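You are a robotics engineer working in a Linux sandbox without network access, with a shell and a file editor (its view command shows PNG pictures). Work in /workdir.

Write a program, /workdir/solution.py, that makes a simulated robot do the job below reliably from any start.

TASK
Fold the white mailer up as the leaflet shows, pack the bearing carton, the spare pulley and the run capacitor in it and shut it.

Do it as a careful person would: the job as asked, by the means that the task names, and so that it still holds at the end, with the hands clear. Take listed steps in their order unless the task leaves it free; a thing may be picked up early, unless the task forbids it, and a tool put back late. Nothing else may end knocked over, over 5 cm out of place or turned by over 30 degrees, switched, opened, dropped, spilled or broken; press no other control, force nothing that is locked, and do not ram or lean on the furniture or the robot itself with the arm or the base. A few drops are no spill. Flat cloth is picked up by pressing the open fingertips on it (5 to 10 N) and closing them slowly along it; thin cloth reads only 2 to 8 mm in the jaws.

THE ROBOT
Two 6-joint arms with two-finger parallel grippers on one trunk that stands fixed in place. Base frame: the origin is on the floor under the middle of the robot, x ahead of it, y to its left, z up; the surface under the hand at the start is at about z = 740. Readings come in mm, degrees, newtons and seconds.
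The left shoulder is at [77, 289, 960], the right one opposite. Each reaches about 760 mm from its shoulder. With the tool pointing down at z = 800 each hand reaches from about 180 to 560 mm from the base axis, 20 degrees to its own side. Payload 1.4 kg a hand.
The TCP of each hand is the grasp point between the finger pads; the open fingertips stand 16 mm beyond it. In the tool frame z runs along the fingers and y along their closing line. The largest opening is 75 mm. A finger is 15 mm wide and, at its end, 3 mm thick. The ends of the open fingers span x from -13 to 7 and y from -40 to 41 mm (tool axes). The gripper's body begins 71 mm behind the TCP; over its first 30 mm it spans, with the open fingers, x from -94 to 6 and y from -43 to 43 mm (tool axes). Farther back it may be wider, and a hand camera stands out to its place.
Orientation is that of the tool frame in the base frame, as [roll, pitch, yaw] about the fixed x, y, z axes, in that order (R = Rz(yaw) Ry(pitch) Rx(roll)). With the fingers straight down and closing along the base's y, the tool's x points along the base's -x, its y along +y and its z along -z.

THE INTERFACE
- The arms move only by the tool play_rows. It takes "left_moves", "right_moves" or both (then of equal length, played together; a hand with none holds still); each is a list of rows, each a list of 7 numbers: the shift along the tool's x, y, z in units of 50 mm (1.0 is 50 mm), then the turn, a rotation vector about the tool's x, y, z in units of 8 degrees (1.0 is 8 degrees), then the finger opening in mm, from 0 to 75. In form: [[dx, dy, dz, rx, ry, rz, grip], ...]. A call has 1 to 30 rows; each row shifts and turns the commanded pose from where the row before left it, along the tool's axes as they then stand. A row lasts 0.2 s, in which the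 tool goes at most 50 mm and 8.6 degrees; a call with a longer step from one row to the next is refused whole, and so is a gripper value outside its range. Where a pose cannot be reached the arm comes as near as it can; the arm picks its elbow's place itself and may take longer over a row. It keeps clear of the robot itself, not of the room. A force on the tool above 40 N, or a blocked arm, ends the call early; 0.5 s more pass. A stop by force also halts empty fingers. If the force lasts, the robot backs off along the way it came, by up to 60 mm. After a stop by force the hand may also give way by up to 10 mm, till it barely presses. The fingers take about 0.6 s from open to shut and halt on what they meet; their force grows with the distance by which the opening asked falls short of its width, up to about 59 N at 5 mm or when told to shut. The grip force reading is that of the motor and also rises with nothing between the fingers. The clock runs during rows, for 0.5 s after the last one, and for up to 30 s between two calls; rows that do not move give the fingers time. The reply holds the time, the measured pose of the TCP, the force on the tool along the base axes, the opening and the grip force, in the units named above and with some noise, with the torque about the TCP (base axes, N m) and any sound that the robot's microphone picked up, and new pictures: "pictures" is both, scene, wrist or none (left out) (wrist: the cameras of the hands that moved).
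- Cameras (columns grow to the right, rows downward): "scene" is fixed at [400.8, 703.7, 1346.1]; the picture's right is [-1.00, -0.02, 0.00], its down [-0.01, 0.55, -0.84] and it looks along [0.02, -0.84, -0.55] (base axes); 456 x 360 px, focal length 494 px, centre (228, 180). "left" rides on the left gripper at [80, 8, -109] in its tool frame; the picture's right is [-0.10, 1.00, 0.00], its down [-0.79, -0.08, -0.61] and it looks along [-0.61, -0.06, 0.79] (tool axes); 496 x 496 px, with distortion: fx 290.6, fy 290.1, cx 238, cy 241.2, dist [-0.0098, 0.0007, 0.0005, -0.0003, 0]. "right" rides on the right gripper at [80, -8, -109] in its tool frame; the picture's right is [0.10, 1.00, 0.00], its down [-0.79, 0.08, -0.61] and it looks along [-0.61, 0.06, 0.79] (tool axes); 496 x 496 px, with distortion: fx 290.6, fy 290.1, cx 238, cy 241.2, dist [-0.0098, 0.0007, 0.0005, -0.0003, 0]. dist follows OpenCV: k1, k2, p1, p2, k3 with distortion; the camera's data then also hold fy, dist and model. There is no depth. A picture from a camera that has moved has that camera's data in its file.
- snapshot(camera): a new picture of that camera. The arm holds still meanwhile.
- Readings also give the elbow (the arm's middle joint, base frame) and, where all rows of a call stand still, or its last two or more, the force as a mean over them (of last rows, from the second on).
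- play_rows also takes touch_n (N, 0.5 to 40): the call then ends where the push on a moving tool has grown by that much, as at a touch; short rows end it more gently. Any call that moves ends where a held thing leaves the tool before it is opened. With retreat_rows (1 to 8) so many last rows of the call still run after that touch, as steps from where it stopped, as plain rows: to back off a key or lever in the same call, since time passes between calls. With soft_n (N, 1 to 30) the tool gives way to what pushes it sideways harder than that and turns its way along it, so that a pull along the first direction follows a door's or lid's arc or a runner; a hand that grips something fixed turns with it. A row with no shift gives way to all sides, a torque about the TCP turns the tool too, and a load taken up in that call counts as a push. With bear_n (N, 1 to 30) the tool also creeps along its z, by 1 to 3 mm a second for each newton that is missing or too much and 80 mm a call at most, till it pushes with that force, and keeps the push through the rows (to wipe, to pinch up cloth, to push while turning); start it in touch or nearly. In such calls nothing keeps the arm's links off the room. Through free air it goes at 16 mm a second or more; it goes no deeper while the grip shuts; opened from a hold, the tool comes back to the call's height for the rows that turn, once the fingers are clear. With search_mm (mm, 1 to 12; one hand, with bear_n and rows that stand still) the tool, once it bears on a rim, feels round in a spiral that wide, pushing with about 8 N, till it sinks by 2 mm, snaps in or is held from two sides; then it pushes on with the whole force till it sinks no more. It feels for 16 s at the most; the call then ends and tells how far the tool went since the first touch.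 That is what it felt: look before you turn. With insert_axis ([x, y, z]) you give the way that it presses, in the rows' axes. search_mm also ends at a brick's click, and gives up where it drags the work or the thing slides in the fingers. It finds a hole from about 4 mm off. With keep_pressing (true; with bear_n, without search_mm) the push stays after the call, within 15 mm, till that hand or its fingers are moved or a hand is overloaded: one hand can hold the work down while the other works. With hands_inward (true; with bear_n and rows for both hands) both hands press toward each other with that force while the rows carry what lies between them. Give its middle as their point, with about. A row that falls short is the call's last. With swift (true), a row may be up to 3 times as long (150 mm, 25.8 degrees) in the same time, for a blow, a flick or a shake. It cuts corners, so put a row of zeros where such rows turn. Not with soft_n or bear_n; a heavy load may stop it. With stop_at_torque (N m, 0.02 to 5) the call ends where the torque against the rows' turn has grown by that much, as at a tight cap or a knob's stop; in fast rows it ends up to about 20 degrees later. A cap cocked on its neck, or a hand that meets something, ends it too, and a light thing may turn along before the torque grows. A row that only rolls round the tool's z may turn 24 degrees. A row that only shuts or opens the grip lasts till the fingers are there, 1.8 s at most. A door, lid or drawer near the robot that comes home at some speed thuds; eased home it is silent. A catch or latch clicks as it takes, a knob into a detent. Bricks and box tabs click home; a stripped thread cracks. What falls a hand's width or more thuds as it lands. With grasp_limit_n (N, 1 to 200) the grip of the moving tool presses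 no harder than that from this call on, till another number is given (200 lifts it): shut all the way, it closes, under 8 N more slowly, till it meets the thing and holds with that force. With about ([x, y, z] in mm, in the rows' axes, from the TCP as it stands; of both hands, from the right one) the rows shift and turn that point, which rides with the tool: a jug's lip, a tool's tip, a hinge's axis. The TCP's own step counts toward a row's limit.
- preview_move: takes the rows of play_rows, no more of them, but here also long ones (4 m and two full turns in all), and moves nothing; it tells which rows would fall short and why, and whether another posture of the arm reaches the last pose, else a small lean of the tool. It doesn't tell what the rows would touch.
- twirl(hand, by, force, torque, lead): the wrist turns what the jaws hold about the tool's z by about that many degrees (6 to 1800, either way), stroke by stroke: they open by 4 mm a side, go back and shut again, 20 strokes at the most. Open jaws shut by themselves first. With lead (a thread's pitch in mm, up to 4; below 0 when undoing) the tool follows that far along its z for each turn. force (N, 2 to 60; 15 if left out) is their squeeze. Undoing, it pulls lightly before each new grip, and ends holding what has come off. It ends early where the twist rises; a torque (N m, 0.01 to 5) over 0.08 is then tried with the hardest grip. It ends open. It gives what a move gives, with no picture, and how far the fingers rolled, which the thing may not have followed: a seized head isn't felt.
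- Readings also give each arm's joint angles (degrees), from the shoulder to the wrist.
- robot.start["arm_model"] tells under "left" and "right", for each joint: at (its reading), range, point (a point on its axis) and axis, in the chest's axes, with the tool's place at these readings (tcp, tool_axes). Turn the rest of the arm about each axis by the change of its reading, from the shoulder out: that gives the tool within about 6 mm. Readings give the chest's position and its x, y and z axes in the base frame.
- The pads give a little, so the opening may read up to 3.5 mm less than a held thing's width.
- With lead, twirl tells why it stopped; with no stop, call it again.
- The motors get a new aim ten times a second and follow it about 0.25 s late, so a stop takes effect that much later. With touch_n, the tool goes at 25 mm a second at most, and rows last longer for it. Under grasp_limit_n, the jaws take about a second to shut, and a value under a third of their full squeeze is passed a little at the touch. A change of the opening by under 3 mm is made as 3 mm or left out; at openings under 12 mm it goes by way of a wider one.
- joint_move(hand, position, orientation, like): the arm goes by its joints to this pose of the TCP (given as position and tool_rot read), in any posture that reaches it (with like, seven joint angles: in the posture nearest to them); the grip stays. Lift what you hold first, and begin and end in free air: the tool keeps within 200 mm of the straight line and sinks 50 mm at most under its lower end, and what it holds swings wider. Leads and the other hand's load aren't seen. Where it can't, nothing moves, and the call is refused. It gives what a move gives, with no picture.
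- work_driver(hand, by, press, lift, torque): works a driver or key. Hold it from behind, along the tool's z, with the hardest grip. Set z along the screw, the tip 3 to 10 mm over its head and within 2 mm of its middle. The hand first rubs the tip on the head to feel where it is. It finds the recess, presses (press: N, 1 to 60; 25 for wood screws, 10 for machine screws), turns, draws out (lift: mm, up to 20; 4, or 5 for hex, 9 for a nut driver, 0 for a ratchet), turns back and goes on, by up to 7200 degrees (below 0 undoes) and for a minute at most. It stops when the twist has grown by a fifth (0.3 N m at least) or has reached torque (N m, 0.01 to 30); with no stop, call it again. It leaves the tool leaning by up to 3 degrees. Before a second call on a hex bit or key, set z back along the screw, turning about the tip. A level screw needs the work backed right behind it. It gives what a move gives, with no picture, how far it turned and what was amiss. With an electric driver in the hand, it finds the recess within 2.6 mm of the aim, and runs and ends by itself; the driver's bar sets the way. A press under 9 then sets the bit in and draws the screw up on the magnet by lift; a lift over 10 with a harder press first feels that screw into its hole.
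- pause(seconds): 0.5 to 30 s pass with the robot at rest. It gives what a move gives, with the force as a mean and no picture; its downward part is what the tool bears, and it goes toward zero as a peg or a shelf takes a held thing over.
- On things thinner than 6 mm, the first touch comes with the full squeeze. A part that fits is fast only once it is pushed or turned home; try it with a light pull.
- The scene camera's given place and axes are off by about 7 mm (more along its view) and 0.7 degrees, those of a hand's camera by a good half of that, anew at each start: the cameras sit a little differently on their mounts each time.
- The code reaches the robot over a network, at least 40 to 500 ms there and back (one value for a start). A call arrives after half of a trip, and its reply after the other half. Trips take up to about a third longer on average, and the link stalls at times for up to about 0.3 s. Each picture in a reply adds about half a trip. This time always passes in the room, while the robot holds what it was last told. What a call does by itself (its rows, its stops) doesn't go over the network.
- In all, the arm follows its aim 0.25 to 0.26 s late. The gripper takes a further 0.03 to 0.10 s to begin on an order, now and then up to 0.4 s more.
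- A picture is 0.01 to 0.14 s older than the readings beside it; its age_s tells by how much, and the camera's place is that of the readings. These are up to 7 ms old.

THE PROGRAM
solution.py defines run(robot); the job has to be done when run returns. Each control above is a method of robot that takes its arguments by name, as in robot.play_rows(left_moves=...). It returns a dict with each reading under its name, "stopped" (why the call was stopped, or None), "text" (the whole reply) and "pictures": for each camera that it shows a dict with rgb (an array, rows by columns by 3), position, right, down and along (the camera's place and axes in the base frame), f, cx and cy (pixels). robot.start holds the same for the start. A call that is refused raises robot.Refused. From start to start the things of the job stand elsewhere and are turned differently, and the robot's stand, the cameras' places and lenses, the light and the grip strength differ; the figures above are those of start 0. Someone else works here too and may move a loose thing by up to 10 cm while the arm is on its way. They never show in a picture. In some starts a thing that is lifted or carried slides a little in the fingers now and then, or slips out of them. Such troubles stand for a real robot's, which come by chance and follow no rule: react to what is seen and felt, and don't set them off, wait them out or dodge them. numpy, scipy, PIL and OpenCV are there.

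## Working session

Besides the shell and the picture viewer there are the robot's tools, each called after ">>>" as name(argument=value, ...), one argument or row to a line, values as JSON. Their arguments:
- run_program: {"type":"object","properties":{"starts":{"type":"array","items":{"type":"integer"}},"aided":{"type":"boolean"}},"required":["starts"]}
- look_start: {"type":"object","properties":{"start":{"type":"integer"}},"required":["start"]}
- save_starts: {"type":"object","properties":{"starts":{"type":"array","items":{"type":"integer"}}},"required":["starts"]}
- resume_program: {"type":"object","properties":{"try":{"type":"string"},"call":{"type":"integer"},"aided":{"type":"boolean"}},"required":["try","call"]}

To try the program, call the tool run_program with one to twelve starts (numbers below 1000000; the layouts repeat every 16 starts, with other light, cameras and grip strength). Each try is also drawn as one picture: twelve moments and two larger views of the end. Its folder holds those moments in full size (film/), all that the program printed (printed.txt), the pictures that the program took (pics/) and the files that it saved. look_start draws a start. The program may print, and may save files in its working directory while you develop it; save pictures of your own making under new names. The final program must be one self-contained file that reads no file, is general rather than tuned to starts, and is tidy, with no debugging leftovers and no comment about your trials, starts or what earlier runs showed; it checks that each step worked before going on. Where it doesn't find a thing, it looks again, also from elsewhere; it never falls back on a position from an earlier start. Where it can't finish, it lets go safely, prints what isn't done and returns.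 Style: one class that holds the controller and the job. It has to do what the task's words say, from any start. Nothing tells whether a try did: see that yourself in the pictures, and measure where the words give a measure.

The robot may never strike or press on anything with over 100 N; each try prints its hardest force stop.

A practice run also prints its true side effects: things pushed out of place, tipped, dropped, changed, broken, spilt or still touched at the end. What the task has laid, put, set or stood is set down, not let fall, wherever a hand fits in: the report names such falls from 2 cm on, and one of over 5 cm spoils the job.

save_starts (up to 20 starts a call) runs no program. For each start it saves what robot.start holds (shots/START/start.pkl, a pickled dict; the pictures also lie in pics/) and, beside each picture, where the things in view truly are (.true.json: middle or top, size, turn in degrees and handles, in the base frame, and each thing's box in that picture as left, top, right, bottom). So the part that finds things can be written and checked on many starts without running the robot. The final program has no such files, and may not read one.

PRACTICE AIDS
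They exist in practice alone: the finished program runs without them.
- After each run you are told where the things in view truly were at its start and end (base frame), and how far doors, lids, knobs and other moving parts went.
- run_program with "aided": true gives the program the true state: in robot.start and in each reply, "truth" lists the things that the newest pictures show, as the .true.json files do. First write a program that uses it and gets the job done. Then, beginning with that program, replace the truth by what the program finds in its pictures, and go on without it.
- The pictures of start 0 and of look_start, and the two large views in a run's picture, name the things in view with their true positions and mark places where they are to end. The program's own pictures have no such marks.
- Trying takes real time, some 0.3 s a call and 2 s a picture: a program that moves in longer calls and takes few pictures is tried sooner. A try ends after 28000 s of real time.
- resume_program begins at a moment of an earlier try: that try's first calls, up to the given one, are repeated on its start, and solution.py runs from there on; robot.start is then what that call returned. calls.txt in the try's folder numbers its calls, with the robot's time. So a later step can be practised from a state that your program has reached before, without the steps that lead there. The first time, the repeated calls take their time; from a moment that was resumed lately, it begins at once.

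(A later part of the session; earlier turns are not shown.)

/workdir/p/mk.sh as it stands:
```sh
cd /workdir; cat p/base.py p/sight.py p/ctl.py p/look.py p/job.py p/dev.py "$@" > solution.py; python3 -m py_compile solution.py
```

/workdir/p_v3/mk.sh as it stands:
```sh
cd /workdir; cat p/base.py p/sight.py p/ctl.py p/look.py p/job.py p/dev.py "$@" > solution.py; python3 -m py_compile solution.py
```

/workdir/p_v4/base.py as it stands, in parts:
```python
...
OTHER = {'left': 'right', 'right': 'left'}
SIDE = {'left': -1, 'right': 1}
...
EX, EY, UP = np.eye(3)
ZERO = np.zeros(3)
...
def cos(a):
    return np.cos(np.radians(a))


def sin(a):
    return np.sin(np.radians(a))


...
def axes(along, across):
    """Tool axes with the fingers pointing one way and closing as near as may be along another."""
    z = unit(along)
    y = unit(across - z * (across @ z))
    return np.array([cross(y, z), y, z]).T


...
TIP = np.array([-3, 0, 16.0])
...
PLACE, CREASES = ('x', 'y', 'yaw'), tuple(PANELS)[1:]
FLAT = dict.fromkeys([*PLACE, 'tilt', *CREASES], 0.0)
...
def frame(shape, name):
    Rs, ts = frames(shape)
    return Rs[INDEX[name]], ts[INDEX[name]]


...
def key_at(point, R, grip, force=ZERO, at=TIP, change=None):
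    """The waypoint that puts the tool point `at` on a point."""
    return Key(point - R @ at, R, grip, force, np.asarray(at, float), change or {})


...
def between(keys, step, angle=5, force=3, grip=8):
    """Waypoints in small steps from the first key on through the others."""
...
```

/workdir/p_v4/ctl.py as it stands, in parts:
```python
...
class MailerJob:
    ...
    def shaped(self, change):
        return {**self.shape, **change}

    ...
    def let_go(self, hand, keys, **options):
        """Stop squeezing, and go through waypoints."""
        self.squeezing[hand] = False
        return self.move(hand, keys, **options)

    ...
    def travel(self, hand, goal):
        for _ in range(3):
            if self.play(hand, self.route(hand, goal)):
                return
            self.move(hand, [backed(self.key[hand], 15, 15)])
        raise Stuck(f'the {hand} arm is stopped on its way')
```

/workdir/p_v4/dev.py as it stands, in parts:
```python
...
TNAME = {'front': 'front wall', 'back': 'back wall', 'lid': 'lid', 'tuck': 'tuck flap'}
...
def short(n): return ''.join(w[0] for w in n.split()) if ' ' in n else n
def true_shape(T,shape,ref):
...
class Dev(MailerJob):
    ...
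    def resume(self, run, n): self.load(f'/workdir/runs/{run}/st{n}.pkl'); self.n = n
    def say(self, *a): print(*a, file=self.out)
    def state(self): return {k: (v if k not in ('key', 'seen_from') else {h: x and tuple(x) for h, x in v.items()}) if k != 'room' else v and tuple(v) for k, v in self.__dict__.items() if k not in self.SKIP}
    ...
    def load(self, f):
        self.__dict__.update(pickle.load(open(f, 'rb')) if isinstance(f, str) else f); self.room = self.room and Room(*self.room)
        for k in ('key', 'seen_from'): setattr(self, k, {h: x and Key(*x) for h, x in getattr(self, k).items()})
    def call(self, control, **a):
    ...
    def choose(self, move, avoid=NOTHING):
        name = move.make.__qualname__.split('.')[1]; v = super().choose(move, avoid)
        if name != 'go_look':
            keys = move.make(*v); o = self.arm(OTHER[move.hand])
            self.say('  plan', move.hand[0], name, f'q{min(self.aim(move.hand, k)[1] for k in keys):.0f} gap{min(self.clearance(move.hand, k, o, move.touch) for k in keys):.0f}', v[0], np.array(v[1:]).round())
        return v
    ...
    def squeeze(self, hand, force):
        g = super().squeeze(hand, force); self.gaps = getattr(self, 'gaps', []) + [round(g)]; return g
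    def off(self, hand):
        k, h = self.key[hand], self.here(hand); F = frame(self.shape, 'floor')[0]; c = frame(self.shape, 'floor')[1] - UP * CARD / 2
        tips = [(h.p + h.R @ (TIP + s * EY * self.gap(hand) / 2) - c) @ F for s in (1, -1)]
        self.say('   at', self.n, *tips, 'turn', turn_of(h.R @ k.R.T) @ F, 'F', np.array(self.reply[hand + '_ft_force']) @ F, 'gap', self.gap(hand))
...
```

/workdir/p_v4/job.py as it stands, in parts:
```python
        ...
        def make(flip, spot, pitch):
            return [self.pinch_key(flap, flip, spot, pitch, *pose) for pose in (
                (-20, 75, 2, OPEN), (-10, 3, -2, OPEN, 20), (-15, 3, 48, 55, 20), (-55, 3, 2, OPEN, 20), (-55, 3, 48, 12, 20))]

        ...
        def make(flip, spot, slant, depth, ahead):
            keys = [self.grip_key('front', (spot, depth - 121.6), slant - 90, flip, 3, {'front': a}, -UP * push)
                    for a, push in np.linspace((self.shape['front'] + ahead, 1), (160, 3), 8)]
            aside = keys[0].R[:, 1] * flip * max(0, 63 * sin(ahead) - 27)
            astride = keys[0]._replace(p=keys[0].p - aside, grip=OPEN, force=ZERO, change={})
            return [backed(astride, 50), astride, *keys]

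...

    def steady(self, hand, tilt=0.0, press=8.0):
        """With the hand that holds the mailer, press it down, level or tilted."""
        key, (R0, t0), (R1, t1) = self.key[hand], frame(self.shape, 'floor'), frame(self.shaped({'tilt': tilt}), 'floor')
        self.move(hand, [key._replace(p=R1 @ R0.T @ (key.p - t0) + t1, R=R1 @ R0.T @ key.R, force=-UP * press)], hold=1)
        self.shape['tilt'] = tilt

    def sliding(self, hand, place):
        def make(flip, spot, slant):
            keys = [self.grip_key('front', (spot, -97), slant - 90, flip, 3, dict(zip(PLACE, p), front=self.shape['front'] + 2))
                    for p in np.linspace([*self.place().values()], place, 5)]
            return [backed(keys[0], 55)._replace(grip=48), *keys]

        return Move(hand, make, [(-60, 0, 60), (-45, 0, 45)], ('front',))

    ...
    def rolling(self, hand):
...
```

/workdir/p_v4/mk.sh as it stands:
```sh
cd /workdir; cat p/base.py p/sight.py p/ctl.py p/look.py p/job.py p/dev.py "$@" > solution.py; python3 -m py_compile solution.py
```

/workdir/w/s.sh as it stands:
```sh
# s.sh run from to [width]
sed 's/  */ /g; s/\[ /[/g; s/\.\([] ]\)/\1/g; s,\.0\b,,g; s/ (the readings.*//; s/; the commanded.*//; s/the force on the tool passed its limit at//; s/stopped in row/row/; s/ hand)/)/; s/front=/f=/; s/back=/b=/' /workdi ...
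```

```bash
cd /workdir; sh w/s.sh 054_start0 290 640 200; echo; sh w/s.sh 054_start8 300 620 200; echo; sh w/s.sh 054_start15 290 520 200
```

```text
# 291 r 2 [360 -157 -133] f=84 lfe=-11 lbe=84 rfe=-11 rbe=22 run:10/-62 g[71]
 plan r pinching q7 gap18 (-1, 1) [85 -17]
# 299 r 2 [360 -156 -133] f=84 lfe=-11 lbe=84 rfe=-11 rbe=35 run:10/-62 g[70]
 plan r pinching q7 gap17 (-1, 1) [85 -18]
# 305 r 2 [361 -156 -133] f=84 lfe=-12 lbe=84 rfe=-11 rbe=72 !! y:-4 run:10/-62 
 plan r pinching q7 gap17 (-1, 1) [85 -18]
# 312 r 2 [360 -157 -133] f=84 lfe=-12 lbe=84 rfe=-11 rbe=84 run:10/-62 
 plan r lifting q15 gap10 1 [24 90 79]
# 321 r 2 [366 -159 -133] f=84 b=34 lfe=-11 lbe=84 rfe=-11 rbe=84 run:10/-62 g[2]
 SLIDE 321 [388 -150 -96]
 plan r sliding q34 gap24 -1 [0 0]
# 324 r 2 [366 -159 -133] f=84 b=34 lfe=-11 lbe=84 rfe=-11 rbe=84 run:10/-62 
# 332 r 2 [392 -150 -96] f=84 b=31 lfe=-11 lbe=84 rfe=-11 rbe=84 !! x:-4 run:10/-62 g[2]
 plan r holding_front q35 gap11 -1 [53 25]
# 335 r 2 [393 -150 -96] f=84 b=31 lfe=-11 lbe=84 rfe=-11 rbe=84 run:16/-89 
# 341 l 2 [394 -150 -96] f=86 b=31 lfe=-11 lbe=84 rfe=-11 rbe=84 run:4/10 g[2]
 plan l sweeping q36 gap12 1 [-92 29 -0]
# 351 r 3 [390 -151 -97] f=85 b=30 lfe=84 lbe=84 rfe=-11 rbe=84 
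 plan l holding_front q33 gap12 1 [55 22]
# 355 l 2 [390 -151 -97] f=85 b=30 lfe=84 lbe=84 rfe=-11 rbe=84 run:14/82 
# 361 r 2 [392 -152 -97] f=86 b=30 lfe=84 lbe=84 rfe=-11 rbe=84 run:2/10 g[2]
 plan r sweeping q29 gap11 1 [-91 29 -15]
# 369 l 2 [392 -150 -96] f=85 b=30 lfe=84 lbe=84 rfe=85 rbe=84 
 plan r lifting q7 gap4 1 [38 65 90]
# 373 r 2 [392 -150 -96] f=85 b=30 lfe=83 lbe=84 rfe=85 rbe=84 
# 380 l 2 [392 -152 -96] f=85 b=91 lfe=83 lbe=84 rfe=85 rbe=65 g[2]
 plan l rolling q29 gap19 1 [2 52 29 30]
TXT 383 row 9 (left):  40 N
TXT 394 row 2 (left): the held thing left the tool
TXT 402 heard: click, click
 plan l holding_side q30 gap25 -1 [-5 25]
# 406 l 2 [389 -156 -94] f=88 b=90 rfe=85 rbe=68 g[9, 10]
# 415 r 2 [388 -156 -95] f=88 b=90 rfe=85 rbe=69 g[9]
 plan r rolling q25 gap12 -1 [-4 46 35 28]
TXT 418 row 9 (right):  40 N
TROUBLE 480 make the second side wall the tabs of the right wall do not catch
# 483 l 2 [391 -156 -96] f=91 b=89 rfe=48 rbe=84 rt=31 !! rfe:38 run:8/-83 g[0, 0, 0, 0, 0, 0, 2, 3, 2, 3, 2, 3]
 plan l holding_side q29 gap24 -1 [-5 25]
# 491 r 2 [389 -160 -96] f=91 b=88 rfe=48 rbe=84 rt=31 g[9]
 plan r rolling q25 gap11 -1 [4 46 36 33]
TROUBLE 554 make the second side wall the tabs of the right wall do not catch
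# 559 l 3 [390 -157 -97] f=89 b=91 rfe=30 rbe=84 rt=33 !! rfe:18 g[0, 0, 0, 0, 0, 0, 2, 3, 2, 3, 2, 3]
 plan l holding_side q29 gap19 -1 [-5 25]
# 563 l 2 [390 -156 -97] f=89 b=91 rfe=30 rbe=84 rt=31 ri=-4 
# 569 r 2 [388 -163 -98] f=89 b=90 rfe=30 rbe=84 rt=30 ri=-4 g[9]
 plan r rolling q28 gap11 -1 [-7 41 27 30]
TROUBLE 632 make the second side wall the tabs of the right wall do not catch
# 635 l 2 [388 -158 -99] f=88 b=91 rfe=29 rbe=83 rt=34 g[0, 0, 0, 0, 0, 0, 0, 0, 0, 0, 0, 0]
STUCK could not make the second side wall: the tabs of the right wall do not catch
END 635 2409s, in calls 2253s

# 301 r 2 [367 -137 -127] f=86 b=29 lfe=-11 lbe=78 rfe=-10 rbe=80 run:7/86 
# 315 r 5 [363 -136 -126] f=86 b=40 lfe=-10 lbe=78 rfe=-10 rbe=80 run:6/89 g[2]
 DRAG 315 bearing carton [389 268] [509 328]
 plan l dragging q37 gap62 1 [0 25 25]
# 319 l 2 [363 -136 -126] f=86 b=40 lfe=-10 lbe=79 rfe=-10 rbe=80 run:9/8 
# 327 l 3 [364 -136 -126] f=86 b=40 lfe=-10 lbe=78 rfe=-10 rbe=80 
 SLIDE 327 [396 150 -84]
 plan l sliding q11 gap24 1 [0 0]
# 330 l 2 [364 -136 -126] f=86 b=40 lfe=-10 lbe=78 rfe=-10 rbe=80 
# 337 l 2 [400 149 -85] f=86 b=37 lfe=-10 lbe=78 rfe=-10 rbe=80 !! x:-5 g[3]
 plan r holding_front q32 gap12 -1 [55 20]
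# 341 r 2 [400 149 -85] f=86 b=37 lfe=-10 lbe=78 rfe=-10 rbe=80 run:6/-10 
# 347 l 2 [399 149 -85] f=86 b=37 lfe=-10 lbe=78 rfe=-10 rbe=80 run:6/-10 g[2]
 plan l sweeping q30 gap12 -1 [-91 31 -7]
# 361 r 5 [397 148 -86] f=85 b=37 lfe=84 lbe=78 rfe=-10 rbe=80 
 plan l holding_front q36 gap10 1 [52 27]
# 365 l 2 [397 148 -86] f=85 b=37 lfe=84 lbe=78 rfe=-10 rbe=80 
# 372 r 2 [397 148 -86] f=85 b=37 lfe=84 lbe=78 rfe=-10 rbe=80 run:9/89 g[2]
 plan r sweeping q37 gap12 -1 [-92 28 -2]
# 386 l 5 [394 149 -84] f=85 b=36 lfe=84 lbe=78 rfe=82 rbe=80 
 plan l lifting q8 gap7 -1 [46 84 90]
# 389 l 2 [394 149 -84] f=85 b=36 lfe=84 lbe=78 rfe=83 rbe=80 run:3/-13 
# 396 r 2 [395 149 -84] f=85 b=90 lfe=84 lbe=84 rfe=82 rbe=80 g[2]
 plan r rolling q31 gap11 -1 [0 52 20 28]
TROUBLE 459 make the first side wall the tabs of the right wall do not catch
# 464 l 3 [394 148 -83] f=86 b=43 lfe=84 lbe=82 rfe=78 rbe=75 ro=3 rt=34 !! ri:6 g[0, 0, 0, 0, 0, 0, 2, 3, 2, 3, 2, 3]
 plan l lifting q21 gap7 -1 [46 84 90]
# 468 l 2 [394 148 -83] f=86 b=43 lfe=84 lbe=82 rfe=78 rbe=75 ro=4 rt=26 
# 475 r 2 [395 148 -82] f=86 b=91 lfe=84 lbe=84 rfe=78 rbe=75 ro=4 rt=26 g[2]
 plan r rolling q32 gap11 -1 [-1 51 20 30]
TROUBLE 538 make the first side wall the tabs of the right wall do not catch
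# 541 l 2 [395 147 -83] f=85 b=46 lfe=79 lbe=82 rfe=74 rbe=78 ro=3 rt=33 g[0, 0, 0, 0, 0, 0, 2, 3, 2, 3, 2, 3]
 plan l lifting q26 gap8 -1 [46 81 90]
# 546 l 2 [395 147 -83] f=85 b=46 lfe=79 lbe=82 rfe=76 rbe=78 ro=4 rt=31 ri=-4 
# 553 r 2 [395 148 -83] f=85 b=91 lfe=79 lbe=80 rfe=76 rbe=78 ro=4 rt=31 ri=-4 g[2]
 plan r rolling q31 gap11 -1 [0 52 20 28]
TROUBLE 616 make the first side wall the tabs of the right wall do not catch
# 619 l 2 [399 146 -82] f=86 b=47 lfe=74 lbe=82 rfe=73 rbe=80 ro=3 rt=33 !! lfe:5 rt:17 ri:50 g[0, 0, 0, 0, 1, 1, 2, 3, 2, 3, 2, 3]
STUCK could not make the first side wall: the tabs of the right wall do not catch
END 619 2608s, in calls 2392s

# 290 l 3 [351 159 -47] f=84 b=38 lfe=-11 lbe=80 rfe=-11 rbe=85 bea:8/3 
 SLIDE 290 [396 195 -80]
 plan l sliding q41 gap24 1 [0 0]
# 293 l 2 [351 159 -47] f=84 b=38 lfe=-11 lbe=80 rfe=-11 rbe=85 bea:8/3 
# 300 l 2 [393 192 -80] f=85 b=34 lfe=-11 lbe=80 rfe=-11 rbe=85 bea:8/3 g[2]
 plan r holding_front q28 gap13 -1 [52 22]
# 304 r 2 [393 192 -80] f=85 b=34 lfe=-11 lbe=80 rfe=-11 rbe=85 run:20/37 
# 310 l 2 [393 193 -80] f=85 b=34 lfe=-11 lbe=80 rfe=-11 rbe=85 run:20/37 g[2]
 plan l sweeping q28 gap11 -1 [-92 29 -20]
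# 319 r 2 [393 191 -82] f=84 b=34 lfe=90 lbe=80 rfe=-11 rbe=85 run:18/34 
 plan l holding_front q31 gap11 1 [55 25]
# 323 l 2 [393 191 -82] f=84 b=34 lfe=90 lbe=80 rfe=-11 rbe=85 run:18/34 
# 329 r 2 [393 191 -82] f=86 b=34 lfe=90 lbe=80 rfe=-11 rbe=85 run:18/34 g[2]
 plan r sweeping q32 gap12 -1 [-92 29 1]
# 339 l 3 [392 190 -82] f=86 b=34 lfe=90 lbe=80 rfe=80 rbe=85 run:18/34 
 plan l lifting q12 gap6 -1 [44 90 90]
# 342 l 2 [392 190 -82] f=86 b=34 lfe=90 lbe=80 rfe=80 rbe=85 run:11/-89 
# 349 r 2 [391 192 -81] f=86 b=90 lfe=90 lbe=89 rfe=80 rbe=84 run:11/-89 g[2]
 plan r rolling q29 gap7 -1 [-10 40 11 35]
TROUBLE 412 make the first side wall the tabs of the right wall do not catch
# 415 l 2 [404 190 -76] f=83 b=90 lfe=83 lbe=80 rfe=90 rbe=90 ro=90 rt=75 ri=104 !! lfe:7 lbe:10 rfe:-10 rbe:-6 rt:9 ri:-7 run:11/-89 g[9, 10, 9, 10, 8, 9, 9, 9, 8, 9, 8, 9]
 SLIDE 415 [380 195 -84]
 plan l sliding q43 gap31 1 [0 0]
# 419 l 2 [404 190 -76] f=83 b=83 lfe=83 lbe=80 rfe=90 rbe=90 ro=90 rt=75 ri=104 !! lfe:7 lbe:10 rfe:-10 rbe:-5 rt:7 ri:-5 run:11/-89 
# 427 l 2 [383 194 -84] f=83 b=83 lfe=83 lbe=80 rfe=90 rbe=90 ro=90 rt=75 ri=104 !! lfe:6 lbe:13 rfe:-10 rbe:-5 rt:6 ri:-5 run:11/-89 g[2]
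 DRAG 427 spare pulley [416 467] [416 512]
 plan l dragging q44 gap41 1 [0 25 25]
# 430 l 2 [383 194 -84] f=83 b=83 lfe=83 lbe=80 rfe=77 rbe=84 ro=89 rt=75 ri=99 !! y:4 lfe:6 lbe:13 rt:6 run:11/85 
# 436 l 2 [383 194 -84] f=82 b=83 lfe=83 lbe=80 rfe=90 rbe=84 ro=90 rt=75 ri=99 !! lfe:6 lbe:13 rfe:-12 rt:6 run:12/-89 
 plan l lifting q23 gap8 -1 [47 89 90]
# 445 l 5 [383 194 -84] f=83 b=83 lfe=83 lbe=80 rfe=90 rbe=90 ro=90 rt=75 ri=104 !! rfe:-16 rbe:-7 rt:5 run:12/-89 
# 453 r 2 [388 192 -82] f=83 b=90 lfe=83 lbe=87 rfe=74 rbe=82 ro=90 rt=75 ri=104 !! rt:5 run:12/-89 g[2]
 plan r rolling q35 gap4 -1 [2 40 17 48]
TXT 459 heard: click, click
 plan r holding_side q25 gap24 -1 [-5 25]
# 474 r 2 [400 175 -75] f=88 b=89 lfe=83 lbe=78 !! x:6 yaw:2 lbe:11 run:12/-89 g[0, 0]
 plan r holding_side q25 gap21 -1 [-5 25]
# 484 l 2 [400 175 -73] f=89 b=90 lfe=78 lbe=75 !! lfe:6 lbe:8 run:12/-89 g[9]
 plan l rolling q27 gap11 1 [3 51 18 32]
TXT 495 row 4 (left): the held thing left the tool
TXT 505 heard: click, click
# 515 l 2 [402 172 -73] f=89 b=89 spa? run:12/-89 g[9, 9, 8, 10]
 SEARCH 519 ['spa'] 2 
 SLIDE 519 [396 135 -84]
 plan l sliding q38 gap32 1 [0 0]
```

```bash
cd /workdir; ls runs/054_start8 | grep -v pkl; ls runs/054_start8/film; sed -n 394,412p runs/054_start8/calls.txt | cut -c1-260; grep -h "rolling" runs/054_start*/out.txt runs/053*/out.txt runs/05[012]*/out.txt | cut -c1-100
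```

```text
calls.txt
film
film.png
out.txt
pics
printed.txt
solution.py
00_0s.png
01_51s.png
02_90s.png
03_159s.png
04_261s.png
05_408s.png
06_567s.png
07_782s.png
08_966s.png
09_1096s.png
10_1253s.png
11_1447s.png
394 1037.7 s play_rows
395 1037.8 s snapshot
396 1038.1 s snapshot
397 1043.9 s play_rows
398 1045.1 s play_rows
399 1047.6 s play_rows
400 1048.8 s play_rows
401 1053.9 s play_rows
402 1056.3 s play_rows
403 1058.0 s play_rows
404 1059.2 s play_rows
405 1061.3 s play_rows
406 1062.8 s play_rows
407 1064.2 s play_rows
408 1065.2 s play_rows
409 1066.2 s play_rows
410 1067.3 s play_rows
411 1068.1 s play_rows
412 1069.1 s play_rows
  plan l rolling q29 gap19 1 [ 2. 52. 29. 30.]
  plan r rolling q25 gap12 -1 [-4. 46. 35. 28.]
  plan r rolling q25 gap11 -1 [ 4. 46. 36. 33.]
  plan r rolling q28 gap11 -1 [-7. 41. 27. 30.]
  plan r rolling q29 gap7 -1 [-10.  40.  11.  35.]
  plan r rolling q35 gap4 -1 [ 2. 40. 17. 48.]
  plan l rolling q27 gap11 1 [ 3. 51. 18. 32.]
  plan l rolling q25 gap11 1 [ 0. 52. 20. 28.]
  plan r rolling q29 gap14 -1 [ 0. 52. 20. 28.]
  plan r rolling q27 gap1 -1 [-19.  40.   9.  28.]
  plan l rolling q27 gap11 1 [ 0. 52. 20. 28.]
  plan r rolling q31 gap11 -1 [ 0. 52. 20. 28.]
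  plan r rolling q32 gap11 -1 [-1. 51. 20. 30.]
  plan r rolling q31 gap11 -1 [ 0. 52. 20. 28.]
```

```bash
cd /workdir; ls runs/054_start8/pics | tail -5; ls runs/054_start8/pics | wc -l; sed -n 1,107p p/off.py
```

```text
610_scene.png
676_left.json
676_left.png
677_right.json
677_right.png
302
import sys,os,time,glob
exec(''.join(open('/workdir/p/'+f).read() for f in('base.py','sight.py','ctl.py','look.py','job.py','dev.py')))
def truth(k):
    T={}
    for f in glob.glob(f'/workdir/shots/{k}/**/*.true.json',recursive=True): T.update(things(json.load(open(f))))
    return T
def start(k): return pickle.load(open(f'/workdir/shots/{k}/start.pkl','rb'))
class Off(Dev):
    """runs the planners without a robot: moves are taken as done"""
    def __init__(s,k,quiet=False,routes=True):
        s.quiet=quiet; s.routes=routes; s.n=0; s.t0=time.time(); s.seen=[]; s.rooms=[]; s.notes=[]; s.plans=[]; s.arrows=[]; s.T={}; s.pics=[]
        if isinstance(k,(str,dict)): s.load(k); s.reply={}; return
        MailerJob.__init__(s,SimpleNamespace(start=start(k))); T=truth(k); s.shape=true_shape(T,FLAT,(0,0,0)); s.shape.update(dict.fromkeys(CREASES,0.0))
        s.true_room(k,T)
        for n in PARTS: s.note_part(n,np.r_[T[n]['centre'][:2],TABLE+PARTS[n].half[2]],T[n]['yaw'])
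        for h in HANDS: s.watch(h)
    def true_room(s,k,T):
        r=Room(*pickle.load(open('/workdir/w/rooms.pkl','rb'))[k]); r=r._replace(right=min(r.right,r.left+975))
        global find_room
        old=find_room; find_room=lambda *a: r; s.note_room([]); find_room=old
    def say(s,*a):
        if not s.quiet: print(*a)
    def keep(s): pass
    def trouble(s,what,t): s.say('TROUBLE',what,t); s.notes.append(f'TROUBLE {what}: {t}'); raise Stuck(str(t))
    def here(s,hand,grip=None): return s.key[hand] if grip is None else MailerJob.here(s,hand,grip)
    def play(s,hand,path,**o):
        s.key[hand]=path[-1]; s.watching[hand]=None; s.n+=1+len(path)//31; return True
    def route(s,hand,goal): return super().route(hand,goal) if s.routes else [goal._replace(force=ZERO,change={},touch=())]
    def squeeze(s,hand,f):
        name=sys._getframe(1).f_code.co_name; s.n+=2
        g={'prise':63,'carry':sys._getframe(1).f_locals.get('width',0)-1.5,'take':sys._getframe(1).f_locals.get('thickness',3)}.get(name,3)
        s.key[hand]=s.key[hand]._replace(grip=g); s.squeezing[hand]=True; s.clicks+=2; return g
    def gap(s,hand): return s.key[hand].grip
    def expect(s,change,spread):
        name=sys._getframe(1).f_code.co_name; change=dict(change)
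        if name=='fold_lying':
            for f,a in change.items():
                if a>0: change[f]=(28 if a<27 else 62 if f=='front' else 81)
        if name=='tilt_back': change['back']=0.59*sys._getframe(1).f_locals['keys'][-1].change['back']-12
        if name=='raise_front': change.update(front=86)
        if name=='slide':
            for t in np.linspace(0,1,12):
                sh={**s.shape,**{k:s.shape[k]+(change[k]-s.shape[k])*t for k in PLACE}}
                for n in PARTS:
                    if n in s.blocks and panel_gaps(sh,s.blocks[n][0][None]).min()<28 and 'plough '+n not in s.notes: s.notes.append('plough '+n)
        if name=='fold_round': change={k:94 if 'wing' in k else 85 if 'ear' in k else v for k,v in change.items()}
        if name=='shut_lid': change={k:(91 if v==80 else v) if k=='lid' else v if v==90 else 56 if s.shape['tuck']>30 else 40 for k,v in change.items()}
        super().expect(change,spread)
    def observe(s,hand,*needed):
        s.doubt=dict.fromkeys(FLAT,1.0); s.seen_from[hand]=s.key[hand]; s.n+=2; s.seen.append((dict(s.key),dict(s.shape)))
    def search(s): pass
    def slide(s,place): s.notes.append('slide'+str(np.round(place).astype(int).tolist()).replace(' ','')); s.plans.append(s.shaped(dict(zip(PLACE,place)))); super().slide(place)
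    def drag(s,part,goal): a=s.blocks[part][0]; s.notes.append(f'drag {part[0]} {reach(a):.0f}>{reach(goal):.0f}'); s.arrows.append((a,goal)); super().drag(part,goal)
    def why(s,move,values):
        hand=move.hand
        for k in move.make(*values):
            b=arm_balls(hand,k.p,k.R,k.grip); P,r=b[:,:3],b[:,3]; card=panel_gaps(s.shaped(k.change),P)-r; t=P[:,2]-r-TABLE; touch=(*move.touch,*k.touch)
            for n in touch:
                if n=='table' or n in INDEX: (t if n=='table' else card[INDEX[n]])[:FINGERS]=99
            i,j=np.unravel_index(card.argmin(),card.shape); q,room=s.aim(hand,k); o=s.arm(OTHER[hand])
            G={f'{short(list(PANELS)[i])}/b{j-FINGERS}':card.min(),'table':t.min(),'plank':(block_gaps(P,*PLANK)-r).min()-8,'arm':(cdist(P,o[:,:3])-r[:,None]-o[:,3]).min()-25,**{n[:4]:(block_gaps(P,*B)-r).min() for n,B in s.blocks.items() if n not in touch}}
            if room<3 or min(G.values())<3: print('    ',q.round(),f'room {room:.0f}',{n:round(g) for n,g in G.items() if g<6})
    def choose(s,move,avoid=NOTHING):
        name=move.make.__qualname__.split('.')[1]; other=np.vstack([s.arm(OTHER[move.hand]),avoid]); best=s.plan(move,other=other)
        if best[1]<2: best=min(best,s.plan(move,300,other))
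        if name=='go_look' and best[1]<0 and len(avoid): s.notes.append('farpark'); raise Stuck('park')
        if name!='go_look' or best[1]<0: s.rooms.append((move.hand[0]+':'+name,round(best[1])))
        if name!='go_look': s.say('  plan',move.hand[0],name,np.array(best[:2]),best[2][0],np.array(best[2][1:]))
        if best[1]<1 and not s.quiet: s.why(move,best[2])
        return best[2]
def draw(scenes,views=((-60,30),(30,25)),size=330,f='/workdir/w/v.png',scale=0.62):
    ims=[]
    for keys,shape in scenes:
      for az,el in views:
        im=np.full((size,size,3),235,'u1'); az=az+shape['yaw']; d=np.array([cos(el)*cos(az),cos(el)*sin(az),sin(el)]); r=unit(cross(UP,d)); u=cross(d,r); c=np.array([shape['x'],shape['y'],830])
        pr=lambda P:np.c_[(P-c)@r*scale+size/2,-(P-c)@u*scale+size/2]; L=[]
        for n,P in PANELS.items():
            R,t=frame(shape,n); W=np.c_[P.outline,np.zeros(len(P.outline))]@R.T+t; L.append(((W.mean(0)-c)@d-(500 if W[:,2].max()<750 else 0),'p',W,int(170+70*abs(R[:,2]@unit([.3,.5,.8])))))
        for h,k in keys.items():
            for i,b in enumerate(arm_balls(h,k.p,k.R,k.grip)): L.append(((b[:3]-c)@d,'b',b,(200,60,60) if i==FINGERS+11 else (70,70,160) if h=='left' else (60,130,60)))
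        for _,t,W,col in sorted(L,key=lambda x:x[0]):
            if t=='p': Q=pr(W).round().astype('i4'); cv2.fillPoly(im,[Q],(col,col,col-25)); cv2.polylines(im,[Q],True,(90,60,20),1)
            else: q=tuple(pr(W[None,:3])[0].round().astype(int).tolist()); cv2.circle(im,q,max(1,int(W[3]*scale)),col,-1); cv2.circle(im,q,max(1,int(W[3]*scale)),(20,20,20),1)
        ims.append(im)
    mosaic(ims,4,f)
def mosaic(ims,k=3,f='/workdir/w/v.png'):
    k=min(k,len(ims)); ims=list(ims)
    while len(ims)%k: ims.append(ims[0]*0)
    cv2.imwrite(f,np.vstack([np.hstack(ims[i:i+k]) for i in range(0,len(ims),k)])[...,::-1])
def plan_view(c,shapes=(),label='',sc=0.27,extra=()):
    im=np.full((int(1000*sc),int(1450*sc),3),255,'u1'); pr=lambda P:np.c_[(650-np.atleast_2d(P)[:,1])*sc,(900-np.atleast_2d(P)[:,0])*sc].round().astype('i4'); r=c.room
    rect=lambda o,R,x0,x1,y0,y1:pr(o+np.array([(x0,y0,0),(x1,y0,0),(x1,y1,0),(x0,y1,0)])@R.T)
    cv2.fillPoly(im,[rect(r.origin,r.R,r.left,r.right,r.front,r.back)],(240,220,180))
    for n,(o,R,h) in c.blocks.items(): cv2.fillPoly(im,[rect(o,R,-h[0],h[0],-h[1],h[1])],{'l':(200,200,200),'s':(60,60,60),'r':(0,150,0)}.get(n[0],(0,0,255) if n in PARTS else (170,190,255)))
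    for sh,col in zip([c.shape,*shapes],[(120,120,120),(255,0,0),(0,160,0)]):
        for n,P in PANELS.items(): R,t=frame(sh,n); cv2.polylines(im,[pr(P.outline@R[:,:2].T+t)],True,col,1)
    for h in HANDS: cv2.circle(im,tuple(pr(SHOULDER[h])[0].tolist()),4,(0,0,0),-1); cv2.circle(im,tuple(pr(SHOULDER[h])[0].tolist()),int(520*sc),(150,150,255),1)
    for a,b in extra: cv2.arrowedLine(im,tuple(pr(a)[0].tolist()),tuple(pr(b)[0].tolist()),(200,0,200),1)
    cv2.putText(im,label,(3,14),0,0.45,(0,0,0),1); cv2.rectangle(im,(0,0),(im.shape[1]-1,im.shape[0]-1),(0,0,0)); return im
def overlay(view,shape,k=1.3):
    im=view.lens['rgb'].copy(); im[view.robot<400]=im[view.robot<400]//2+np.array([60,0,60],'u1'); im=cv2.resize(im,None,fx=k,fy=k); e=edges(shape,view)
    for p,f in zip(e.pixel,e.faint): cv2.circle(im,tuple(np.rint((p+.5)*k-.5).astype(int).tolist()),1,(0,90,255) if f else (255,0,0),-1)
    if view.camera!='scene': im=im[::-1,::-1][int(100*k):]
    return cv2.resize(np.ascontiguousarray(im),(int(496*k),int(396*k)))
def view_of(p):
    balls=[arm_balls(h,*p['arms'][h][:3]) for h in HANDS]+[body_balls(h,p['arms'][h][3]) for h in HANDS]
    return make_view(p['camera'],p['lens'],p['q'],p['t'],p['R'],p['spread'],np.vstack(balls),p['tint'])
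```

View /workdir/runs/054_start8/film.png

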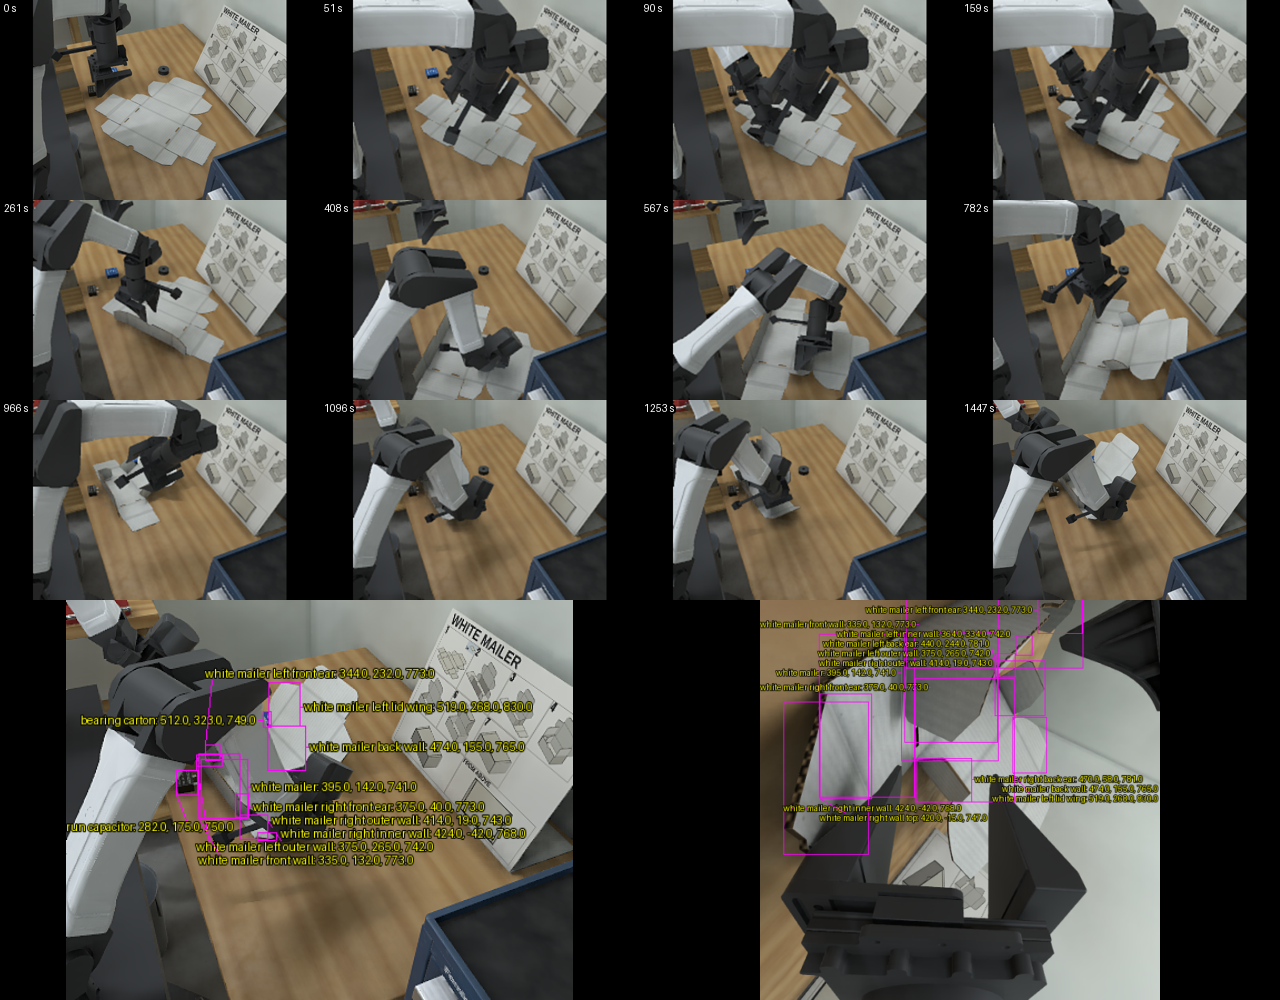

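```bash
cd /workdir; for k in 2 4; do sh w/s.sh 054_start$k 0 9999 170 | grep -B1 -A4 rolling; echo; done; grep -l "click" runs/0[34]*/out.txt | head -20
```

```text
# 323 l 2 [401 -170 -96] f=85 b=90 lfe=80 lbe=83 rfe=84 rbe=85 g[2]
 plan l rolling q25 gap11 1 [0 52 20 28]
TXT 331 row 3 (left): the held thing left the tool
TXT 338 row 2 (left): the held thing left the tool
TXT 353 heard: click, click
 plan l holding_side q27 gap25 -1 [-5 25]
--
# 367 r 2 [400 -172 -97] f=88 b=89 rfe=83 rbe=81 g[9]
 plan r rolling q29 gap14 -1 [0 52 20 28]
TXT 375 row 3 (right): the held thing left the tool
TXT 378 row 1 (right): the held thing left the tool
TXT 381 row 1 (right): the held thing left the tool
TXT 391 heard: click, click

# 485 r 2 [396 179 -75] f=84 b=90 lfe=88 lbe=87 rfe=79 rbe=83 g[2]
 plan r rolling q27 gap1 -1 [-19 40 9 28]
TXT 510 heard: click, click
 plan r holding_side q25 gap23 -1 [-5 25]
# 520 r 2 [396 182 -77] f=88 b=90 lfe=87 lbe=89 run:10/1 g[9, 10, 9, 9, 8, 9]
# 528 l 2 [396 182 -77] f=88 b=90 lfe=87 lbe=84 g[9]
 plan l rolling q27 gap11 1 [0 52 20 28]
TXT 552 heard: click, click
# 556 l 2 [401 179 -77] f=89 b=89 run:15/40 g[17, 18, 8, 9]
 plan l carrying q18 gap1 (180, -1) [18 1]
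# 563 l 3 [401 180 -77] f=89 b=89 

runs/033_start0/out.txt
runs/037_start0/out.txt
runs/038_start0/out.txt
runs/040_start0/out.txt
```

```bash
cd /workdir; python3 - <<'E'
s=open('p/dev.py').read()
s=s.replace("    def say(self, *a)","""    def resume_ob(self, run, n):
        d = pickle.load(open(f'/workdir/runs/{run}/ob{n}.pkl', 'rb')); self.load(d['before']); self.shape = dict(d['after']); self.doubt = dict.fromkeys(FLAT, 1.0); self.n = n
    def tell(self, label, cams=('left', 'right', 'scene')):
        self.T = {}
        for cam in cams: self.call('snapshot', camera=cam)
        t = true_shape(self.T, self.shape, self.ref); z = {short(k): round(self.T[TNAME[k]]['pivot'][2] - 741.5) for k in ('left outer', 'right outer', 'front', 'back') if TNAME[k] in self.T}
        self.say('  T', self.n, label, np.array([t[k] for k in PLACE]).round().astype(int), ' '.join(f'{short(k)}={t[k]:.0f}' for k in CREASES if TNAME[k] in self.T and abs(t[k]) > 2.5 and k.split()[0] not in self.latched), z)
    def say(self, *a)""",1)
open('p/dev.py','w').write(s)
E
cat > p/x1.py <<'E'
def exp(c):
    if c.reply['time_s'] < 1045 and c.reply['left_finger_gap'] < 5: c.resume_ob('054_start8', 396)
    else: c.resume_ob('054_start0', 415)
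    hand = 'right'
    s, holder, move = SIDE[hand], OTHER[hand], c.rolling(hand)
    *keys, shut, pressed, wide, above = move.make(*c.choose(move))
    c.travel(hand, keys[0]); c.tell('start')
    c.steady(holder, s * 8, 3); c.tell('tilted')
    c.move(hand, keys[1:3]); c.tell('under'); c.off(hand)
    c.steady(holder); c.tell('level'); c.off(hand)
    for k in between(keys[2:6], 22):
        c.move(hand, [k], grasp_limit_n=200); c.tell('up'); c.off(hand)
E
sh p/mk.sh p/x1.py; grep -n "^415 \|^396 " runs/054_start0/calls.txt runs/054_start8/calls.txt
```

```text
runs/054_start0/calls.txt:396:396 899.7 s play_rows
runs/054_start0/calls.txt:415:415 929.2 s snapshot
runs/054_start8/calls.txt:396:396 1038.1 s snapshot
runs/054_start8/calls.txt:415:415 1074.5 s play_rows
```

>>> resume_program(
  try="054_start8",
  call=396,
  aided=true,
)

```text
start 8: the program ran to its end; ended at 1066 s after 52 calls; force stops 3, the hardest at 44 N; side effects: sk box left back ear is still touched; sk box right inner is still touched; picture: runs/055_start8/film.png
truly, at the start (base frame, mm): white mailer middle [431.0, -81.0, 741.0], turned -56.0 degrees; bearing carton middle [383.0, 264.0, 749.0], turned 86.0 degrees; white mailer inside top [434.0, -78.0, 743.0], turned -56.0 degrees; spare pulley middle [598.0, 196.0, 749.0], turned -67.0 degrees; run capacitor middle [282.0, 175.0, 750.0], turned -97.0 degrees; white mailer left front ear middle [292.0, -34.0, 741.0], turned to -0.0 degrees (shut 90.0, open 0.0); white mailer left outer wall middle [361.0, 23.0, 741.0], turned to -0.0 degrees (shut 90.0, open 0.0); white mailer front wall middle [356.0, -131.0, 741.0], turned to 0.0 degrees (shut 90.0, open 0.0); white mailer left wall top middle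 [342.0, 52.0, 741.0], turned to 0.0 degrees (shut 90.0, open 0.0); white mailer left inner wall middle [323.0, 81.0, 741.0], turned to 0.0 degrees (shut 90.0, open 0.0); white mailer left back ear middle [440.0, 66.0, 741.0], turned to 0.0 degrees (shut 90.0, open 0.0); white mailer right front ear middle [422.0, -227.0, 741.0], turned to -0.0 degrees (shut 90.0, open 0.0); white mailer back wall middle [506.0, -30.0, 741.0], turned to -0.0 degrees (shut 90.0, open 0.0); white mailer left lid wing middle [522.0, 107.0, 741.0], turned to 0.0 degrees (shut 90.0, open 0.0); white mailer right outer wall middle [501.0, -184.0, 741.0], turned to -0.0 degrees (shut 90.0, open 0.0); white mailer right wall top middle [520.0, -213.0, 741.0], turned to 0.0 degrees (shut 90.0, open 0.0)
truly, at the end (base frame, mm): white mailer middle [388.0, 146.0, 742.0], turned -84.0 degrees; bearing carton middle [512.0, 323.0, 749.0], turned 94.0 degrees; white mailer inside top [392.0, 146.0, 744.0], turned -84.0 degrees; spare pulley middle [598.0, 196.0, 749.0], turned -67.0 degrees; run capacitor middle [282.0, 175.0, 750.0], turned -97.0 degrees; white mailer left back ear middle [411.0, 241.0, 772.0], turned to 84.8 degrees (shut 90.0, open 0.0); white mailer right inner wall middle [398.0, 59.0, 841.0], turned to 6.1 degrees (shut 90.0, open 0.0); white mailer right wall top middle [399.0, 46.0, 809.0], turned to 23.3 degrees (shut 90.0, open 0.0); white mailer left outer wall middle [375.0, 270.0, 742.0], turned to 1.0 degrees (shut 90.0, open 0.0); white mailer left front ear middle [342.0, 234.0, 775.0], turned to 83.8 degrees (shut 90.0, open 0.0); white mailer right lid wing middle [459.0, 48.0, 864.0], turned to 0.9 degrees (shut 90.0, open 0.0); white mailer left wall top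 middle [371.0, 305.0, 742.0], turned to 0.1 degrees (shut 90.0, open 0.0); white mailer right outer wall middle [399.0, 49.0, 774.0], turned to 82.5 degrees (shut 90.0, open 0.0); white mailer right front ear middle [362.0, 52.0, 776.0], turned to 88.1 degrees (shut 90.0, open 0.0); white mailer left lid wing middle [436.0, 258.0, 862.0], turned to 0.7 degrees (shut 90.0, open 0.0); white mailer back wall middle [447.0, 152.0, 774.0], turned to 90.0 degrees (shut 90.0, open 0.0)
truly, parts that move: white mailer left front ear turns from 90 (shut) to 0 (open) degrees: -0 at the start, -23.7 to 155.3 on the way, 83.8 at the end; white mailer left outer wall turns from 90 (shut) to 0 (open) degrees: -0 at the start, -0 to 7.1 on the way, 1 at the end; white mailer front wall turns from 90 (shut) to 0 (open) degrees: 0 at the start, 0 to 148.1 on the way, 84 at the end; white mailer left wall top turns from 90 (shut) to 0 (open) degrees: 0 at the start, -0.1 to 0.1 on the way, 0.1 at the end; white mailer left inner wall turns from 90 (shut) to 0 (open) degrees: 0 at the start, -0.1 to 0 on the way, -0.1 at the end; white mailer left back ear turns from 90 (shut) to 0 (open) degrees: 0 at the start, 0 to 158.8 on the way, 84.8 at the end; white mailer right front ear turns from 90 (shut) to 0 (open) degrees: -0 at the start, -23.7 to 152 on the way, 88.1 at the end; white mailer back wall turns from 90 (shut) to 0 (open) degrees: -0 at the start, -0.3 to 92.3 on the way, 90 at the end
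```

```bash
cd /workdir; cat runs/055_start8/out.txt | sed 's/  */ /g' | cut -c1-190
```

```text
 plan r rolling q31 gap11 -1 [ 0. 52. 20. 28.]
 T 400 start [395 149 -84] front=85 back=90 lfe=84 lbe=84 {'lo': 0, 'ro': 0, 'front': 0, 'back': 0}
 T 404 tilted [394 152 -84] front=85 back=90 lfe=84 lbe=83 lo=7 rfe=82 {'lo': 0, 'ro': 22, 'front': 12, 'back': 12}
 T 408 under [394 152 -84] front=85 back=90 lfe=84 lbe=83 lo=7 rfe=82 {'lo': 0, 'ro': 22, 'front': 12, 'back': 12}
 at 408 [203.3 -0.8 -31.7] [203.3 -0.8 -31.7] turn [-0.2 -0.1 0.4] F [ 0.6 -0.9 0.7] gap 0.0
 T 412 level [394 150 -84] front=85 back=90 lfe=84 lbe=84 rfe=82 rbe=80 ro=8 rt=4 ri=4 {'lo': 0, 'ro': 2, 'front': 0, 'back': 0}
 at 412 [205. -0.7 9.9] [205. -0.7 9.9] turn [-0.3 -0.1 0.4] F [ 1.8 -1. -0.1] gap 0.0
 T 416 up [394 150 -84] front=85 back=90 lfe=84 lbe=84 rfe=82 ro=10 rt=6 ri=5 {'lo': 0, 'ro': 2, 'front': 0, 'back': 0}
 at 416 [203.1 -0.9 17.9] [203.1 -0.9 17.9] turn [-0.5 -0.3 0.1] F [ 0.9 1.1 -1.4] gap 0.0
 T 420 up [394 150 -84] back=90 lfe=84 lbe=84 rfe=82 rbe=80 ro=14 rt=8 ri=8 {'lo': 0, 'ro': 2, 'back': 0}
 at 420 [197.5 -1.1 33.1] [197.5 -1.1 33.1] turn [-0.4 -0.5 -0.1] F [ 0.4 2.3 -2.4] gap 0.0
 T 424 up [394 150 -84] back=90 lfe=84 lbe=84 rfe=82 rbe=80 ro=16 rt=12 ri=11 {'lo': 0, 'ro': 2, 'back': 0}
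 at 424 [193.2 -0.7 46.9] [193.2 -0.7 46.9] turn [-0.4 -0.5 -0.2] F [ 0.3 0.5 -3. ] gap 0.0
 T 428 up [394 150 -84] back=90 lfe=84 lbe=84 rfe=82 rbe=81 ro=17 rt=18 ri=14 {'lo': 0, 'ro': 2, 'back': 2}
 at 428 [184.6 -1. 57.1] [184.6 -1. 57.1] turn [-0.6 -1.2 -0.7] F [ 2. -0.9 -1.4] gap 0.0
 T 432 up [394 150 -84] back=90 lfe=84 lbe=85 rfe=82 rbe=82 ro=21 rt=31 ri=13 {'lo': 0, 'ro': 2, 'back': 2}
 at 432 [173.6 -0.7 68.8] [173.6 -0.7 68.8] turn [-0.7 -1.6 -0.8] F [ 1.3 1.2 -2.2] gap 0.0
 T 436 up [393 150 -84] front=85 back=90 lfe=84 lbe=85 rfe=82 rbe=85 ro=38 rt=29 ri=9 {'lo': 0, 'ro': 2, 'front': 2, 'back': 2}
 at 436 [157.2 -1.2 86.8] [157.2 -1.2 86.8] turn [-0.5 -1.1 -0.4] F [ 1.7 -0.1 0. ] gap 0.0
 T 440 up [393 150 -84] front=84 back=90 lfe=84 lbe=85 rfe=83 ro=56 rt=25 ri=7 {'lo': 0, 'ro': 2, 'front': 0, 'back': 0}
 at 440 [132.5 -1.7 96.1] [132.5 -1.7 96.1] turn [-0.1 -0.3 0.4] F [ 2.8 -0.3 -0.5] gap 0.0
 T 444 up [393 150 -84] back=90 lfe=84 lbe=85 rfe=86 ro=71 rt=24 ri=6 {'lo': 0, 'ro': 2, 'back': 0}
 at 444 [110.2 -2.6 104.2] [110.2 -2.6 104.2] turn [-0.1 0.3 0.4] F [ 1.1 -0.1 0.4] gap 0.0
 T 448 up [393 150 -84] back=90 lfe=84 lbe=85 rfe=88 ro=82 rt=23 ri=6 {'lo': 0, 'ro': 2, 'back': 0}
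 at 448 [ 87.3 -3.7 111.2] [ 87.3 -3.7 111.2] turn [-0.1 0.4 0.7] F [ 2.1 -0.8 1.4] gap 0.0
END 448 71s, in calls 71s
```

```bash
cd /workdir
python3 - <<'E'
s=open('p/job.py').read()
old=s[s.index("    def steady(self"):s.index("    def sliding(self")]
new='''    def steady(self, hand, press=8.0, **change):
        """With the hand that holds the mailer, press it down, and tilt it or lean its back wall."""
        key, (R0, t0), (R1, t1) = self.key[hand], frame(self.shape, 'back'), frame(self.shaped(change), 'back')
        self.move(hand, [key._replace(p=R1 @ R0.T @ (key.p - t0) + t1, R=R1 @ R0.T @ key.R, force=-UP * press)], hold=1)
        self.shape.update(change)

'''
s=s.replace(old,new)
open('p/job.py','w').write(s)
E
cat > p/x1.py <<'E'
def exp(c):
    c.resume_ob('054_start8', 396)
    hand = 'right'
    s, holder, move = SIDE[hand], OTHER[hand], c.rolling(hand)
    v = c.choose(move); flip, spot, low_lean, low_pitch, pitch = v
    *keys, shut, pressed, wide, above = move.make(*v)
    c.travel(hand, keys[0]); b = c.shape['back']
    c.steady(holder, 3, tilt=s * 8, back=b - 6)
    c.move(hand, keys[1:3])
    c.steady(holder, tilt=0); c.tell('level')
    c.move(hand, keys[3:6], grasp_limit_n=200); c.tell('up')
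    c.steady(holder, back=b); c.tell('upright')
    for key in keys[6:]:
        c.move(hand, [key], hold=1, grasp_limit_n=200); c.tell('fork')
    c.move(hand, [shut]); c.squeeze(hand, 200); c.tell('squeezed'); c.off(hand)
    c.let_go(hand, [wide, above], step=15); c.tell('left')
    floor, centre = frame(c.shape, 'floor')
    def key(x, z, lean, nod, grip, force=ZERO):
        tool = axes(floor @ (-s * sin(lean) * cos(nod), sin(nod), -cos(lean) * cos(nod)), floor @ (flip * s * cos(lean), 0, -flip * sin(lean)))
        return key_at(floor @ (s * x, spot, z) + centre, tool, grip, force, TIP + EY * flip * 1.5)
    c.move(hand, [key(74, 85, 55, low_pitch, 0)], step=15)
    for f in (4, 8, 14, 20):
        c.move(hand, [key(74, 61, 55, low_pitch, 0, -UP * f)], hold=2); c.tell(f'press {f}'); c.off(hand)
    c.move(hand, [key(74, 85, 55, low_pitch, 0)], step=15); c.tell('off')
E
sh p/mk.sh p/x1.py
```

```text
(no output)
```

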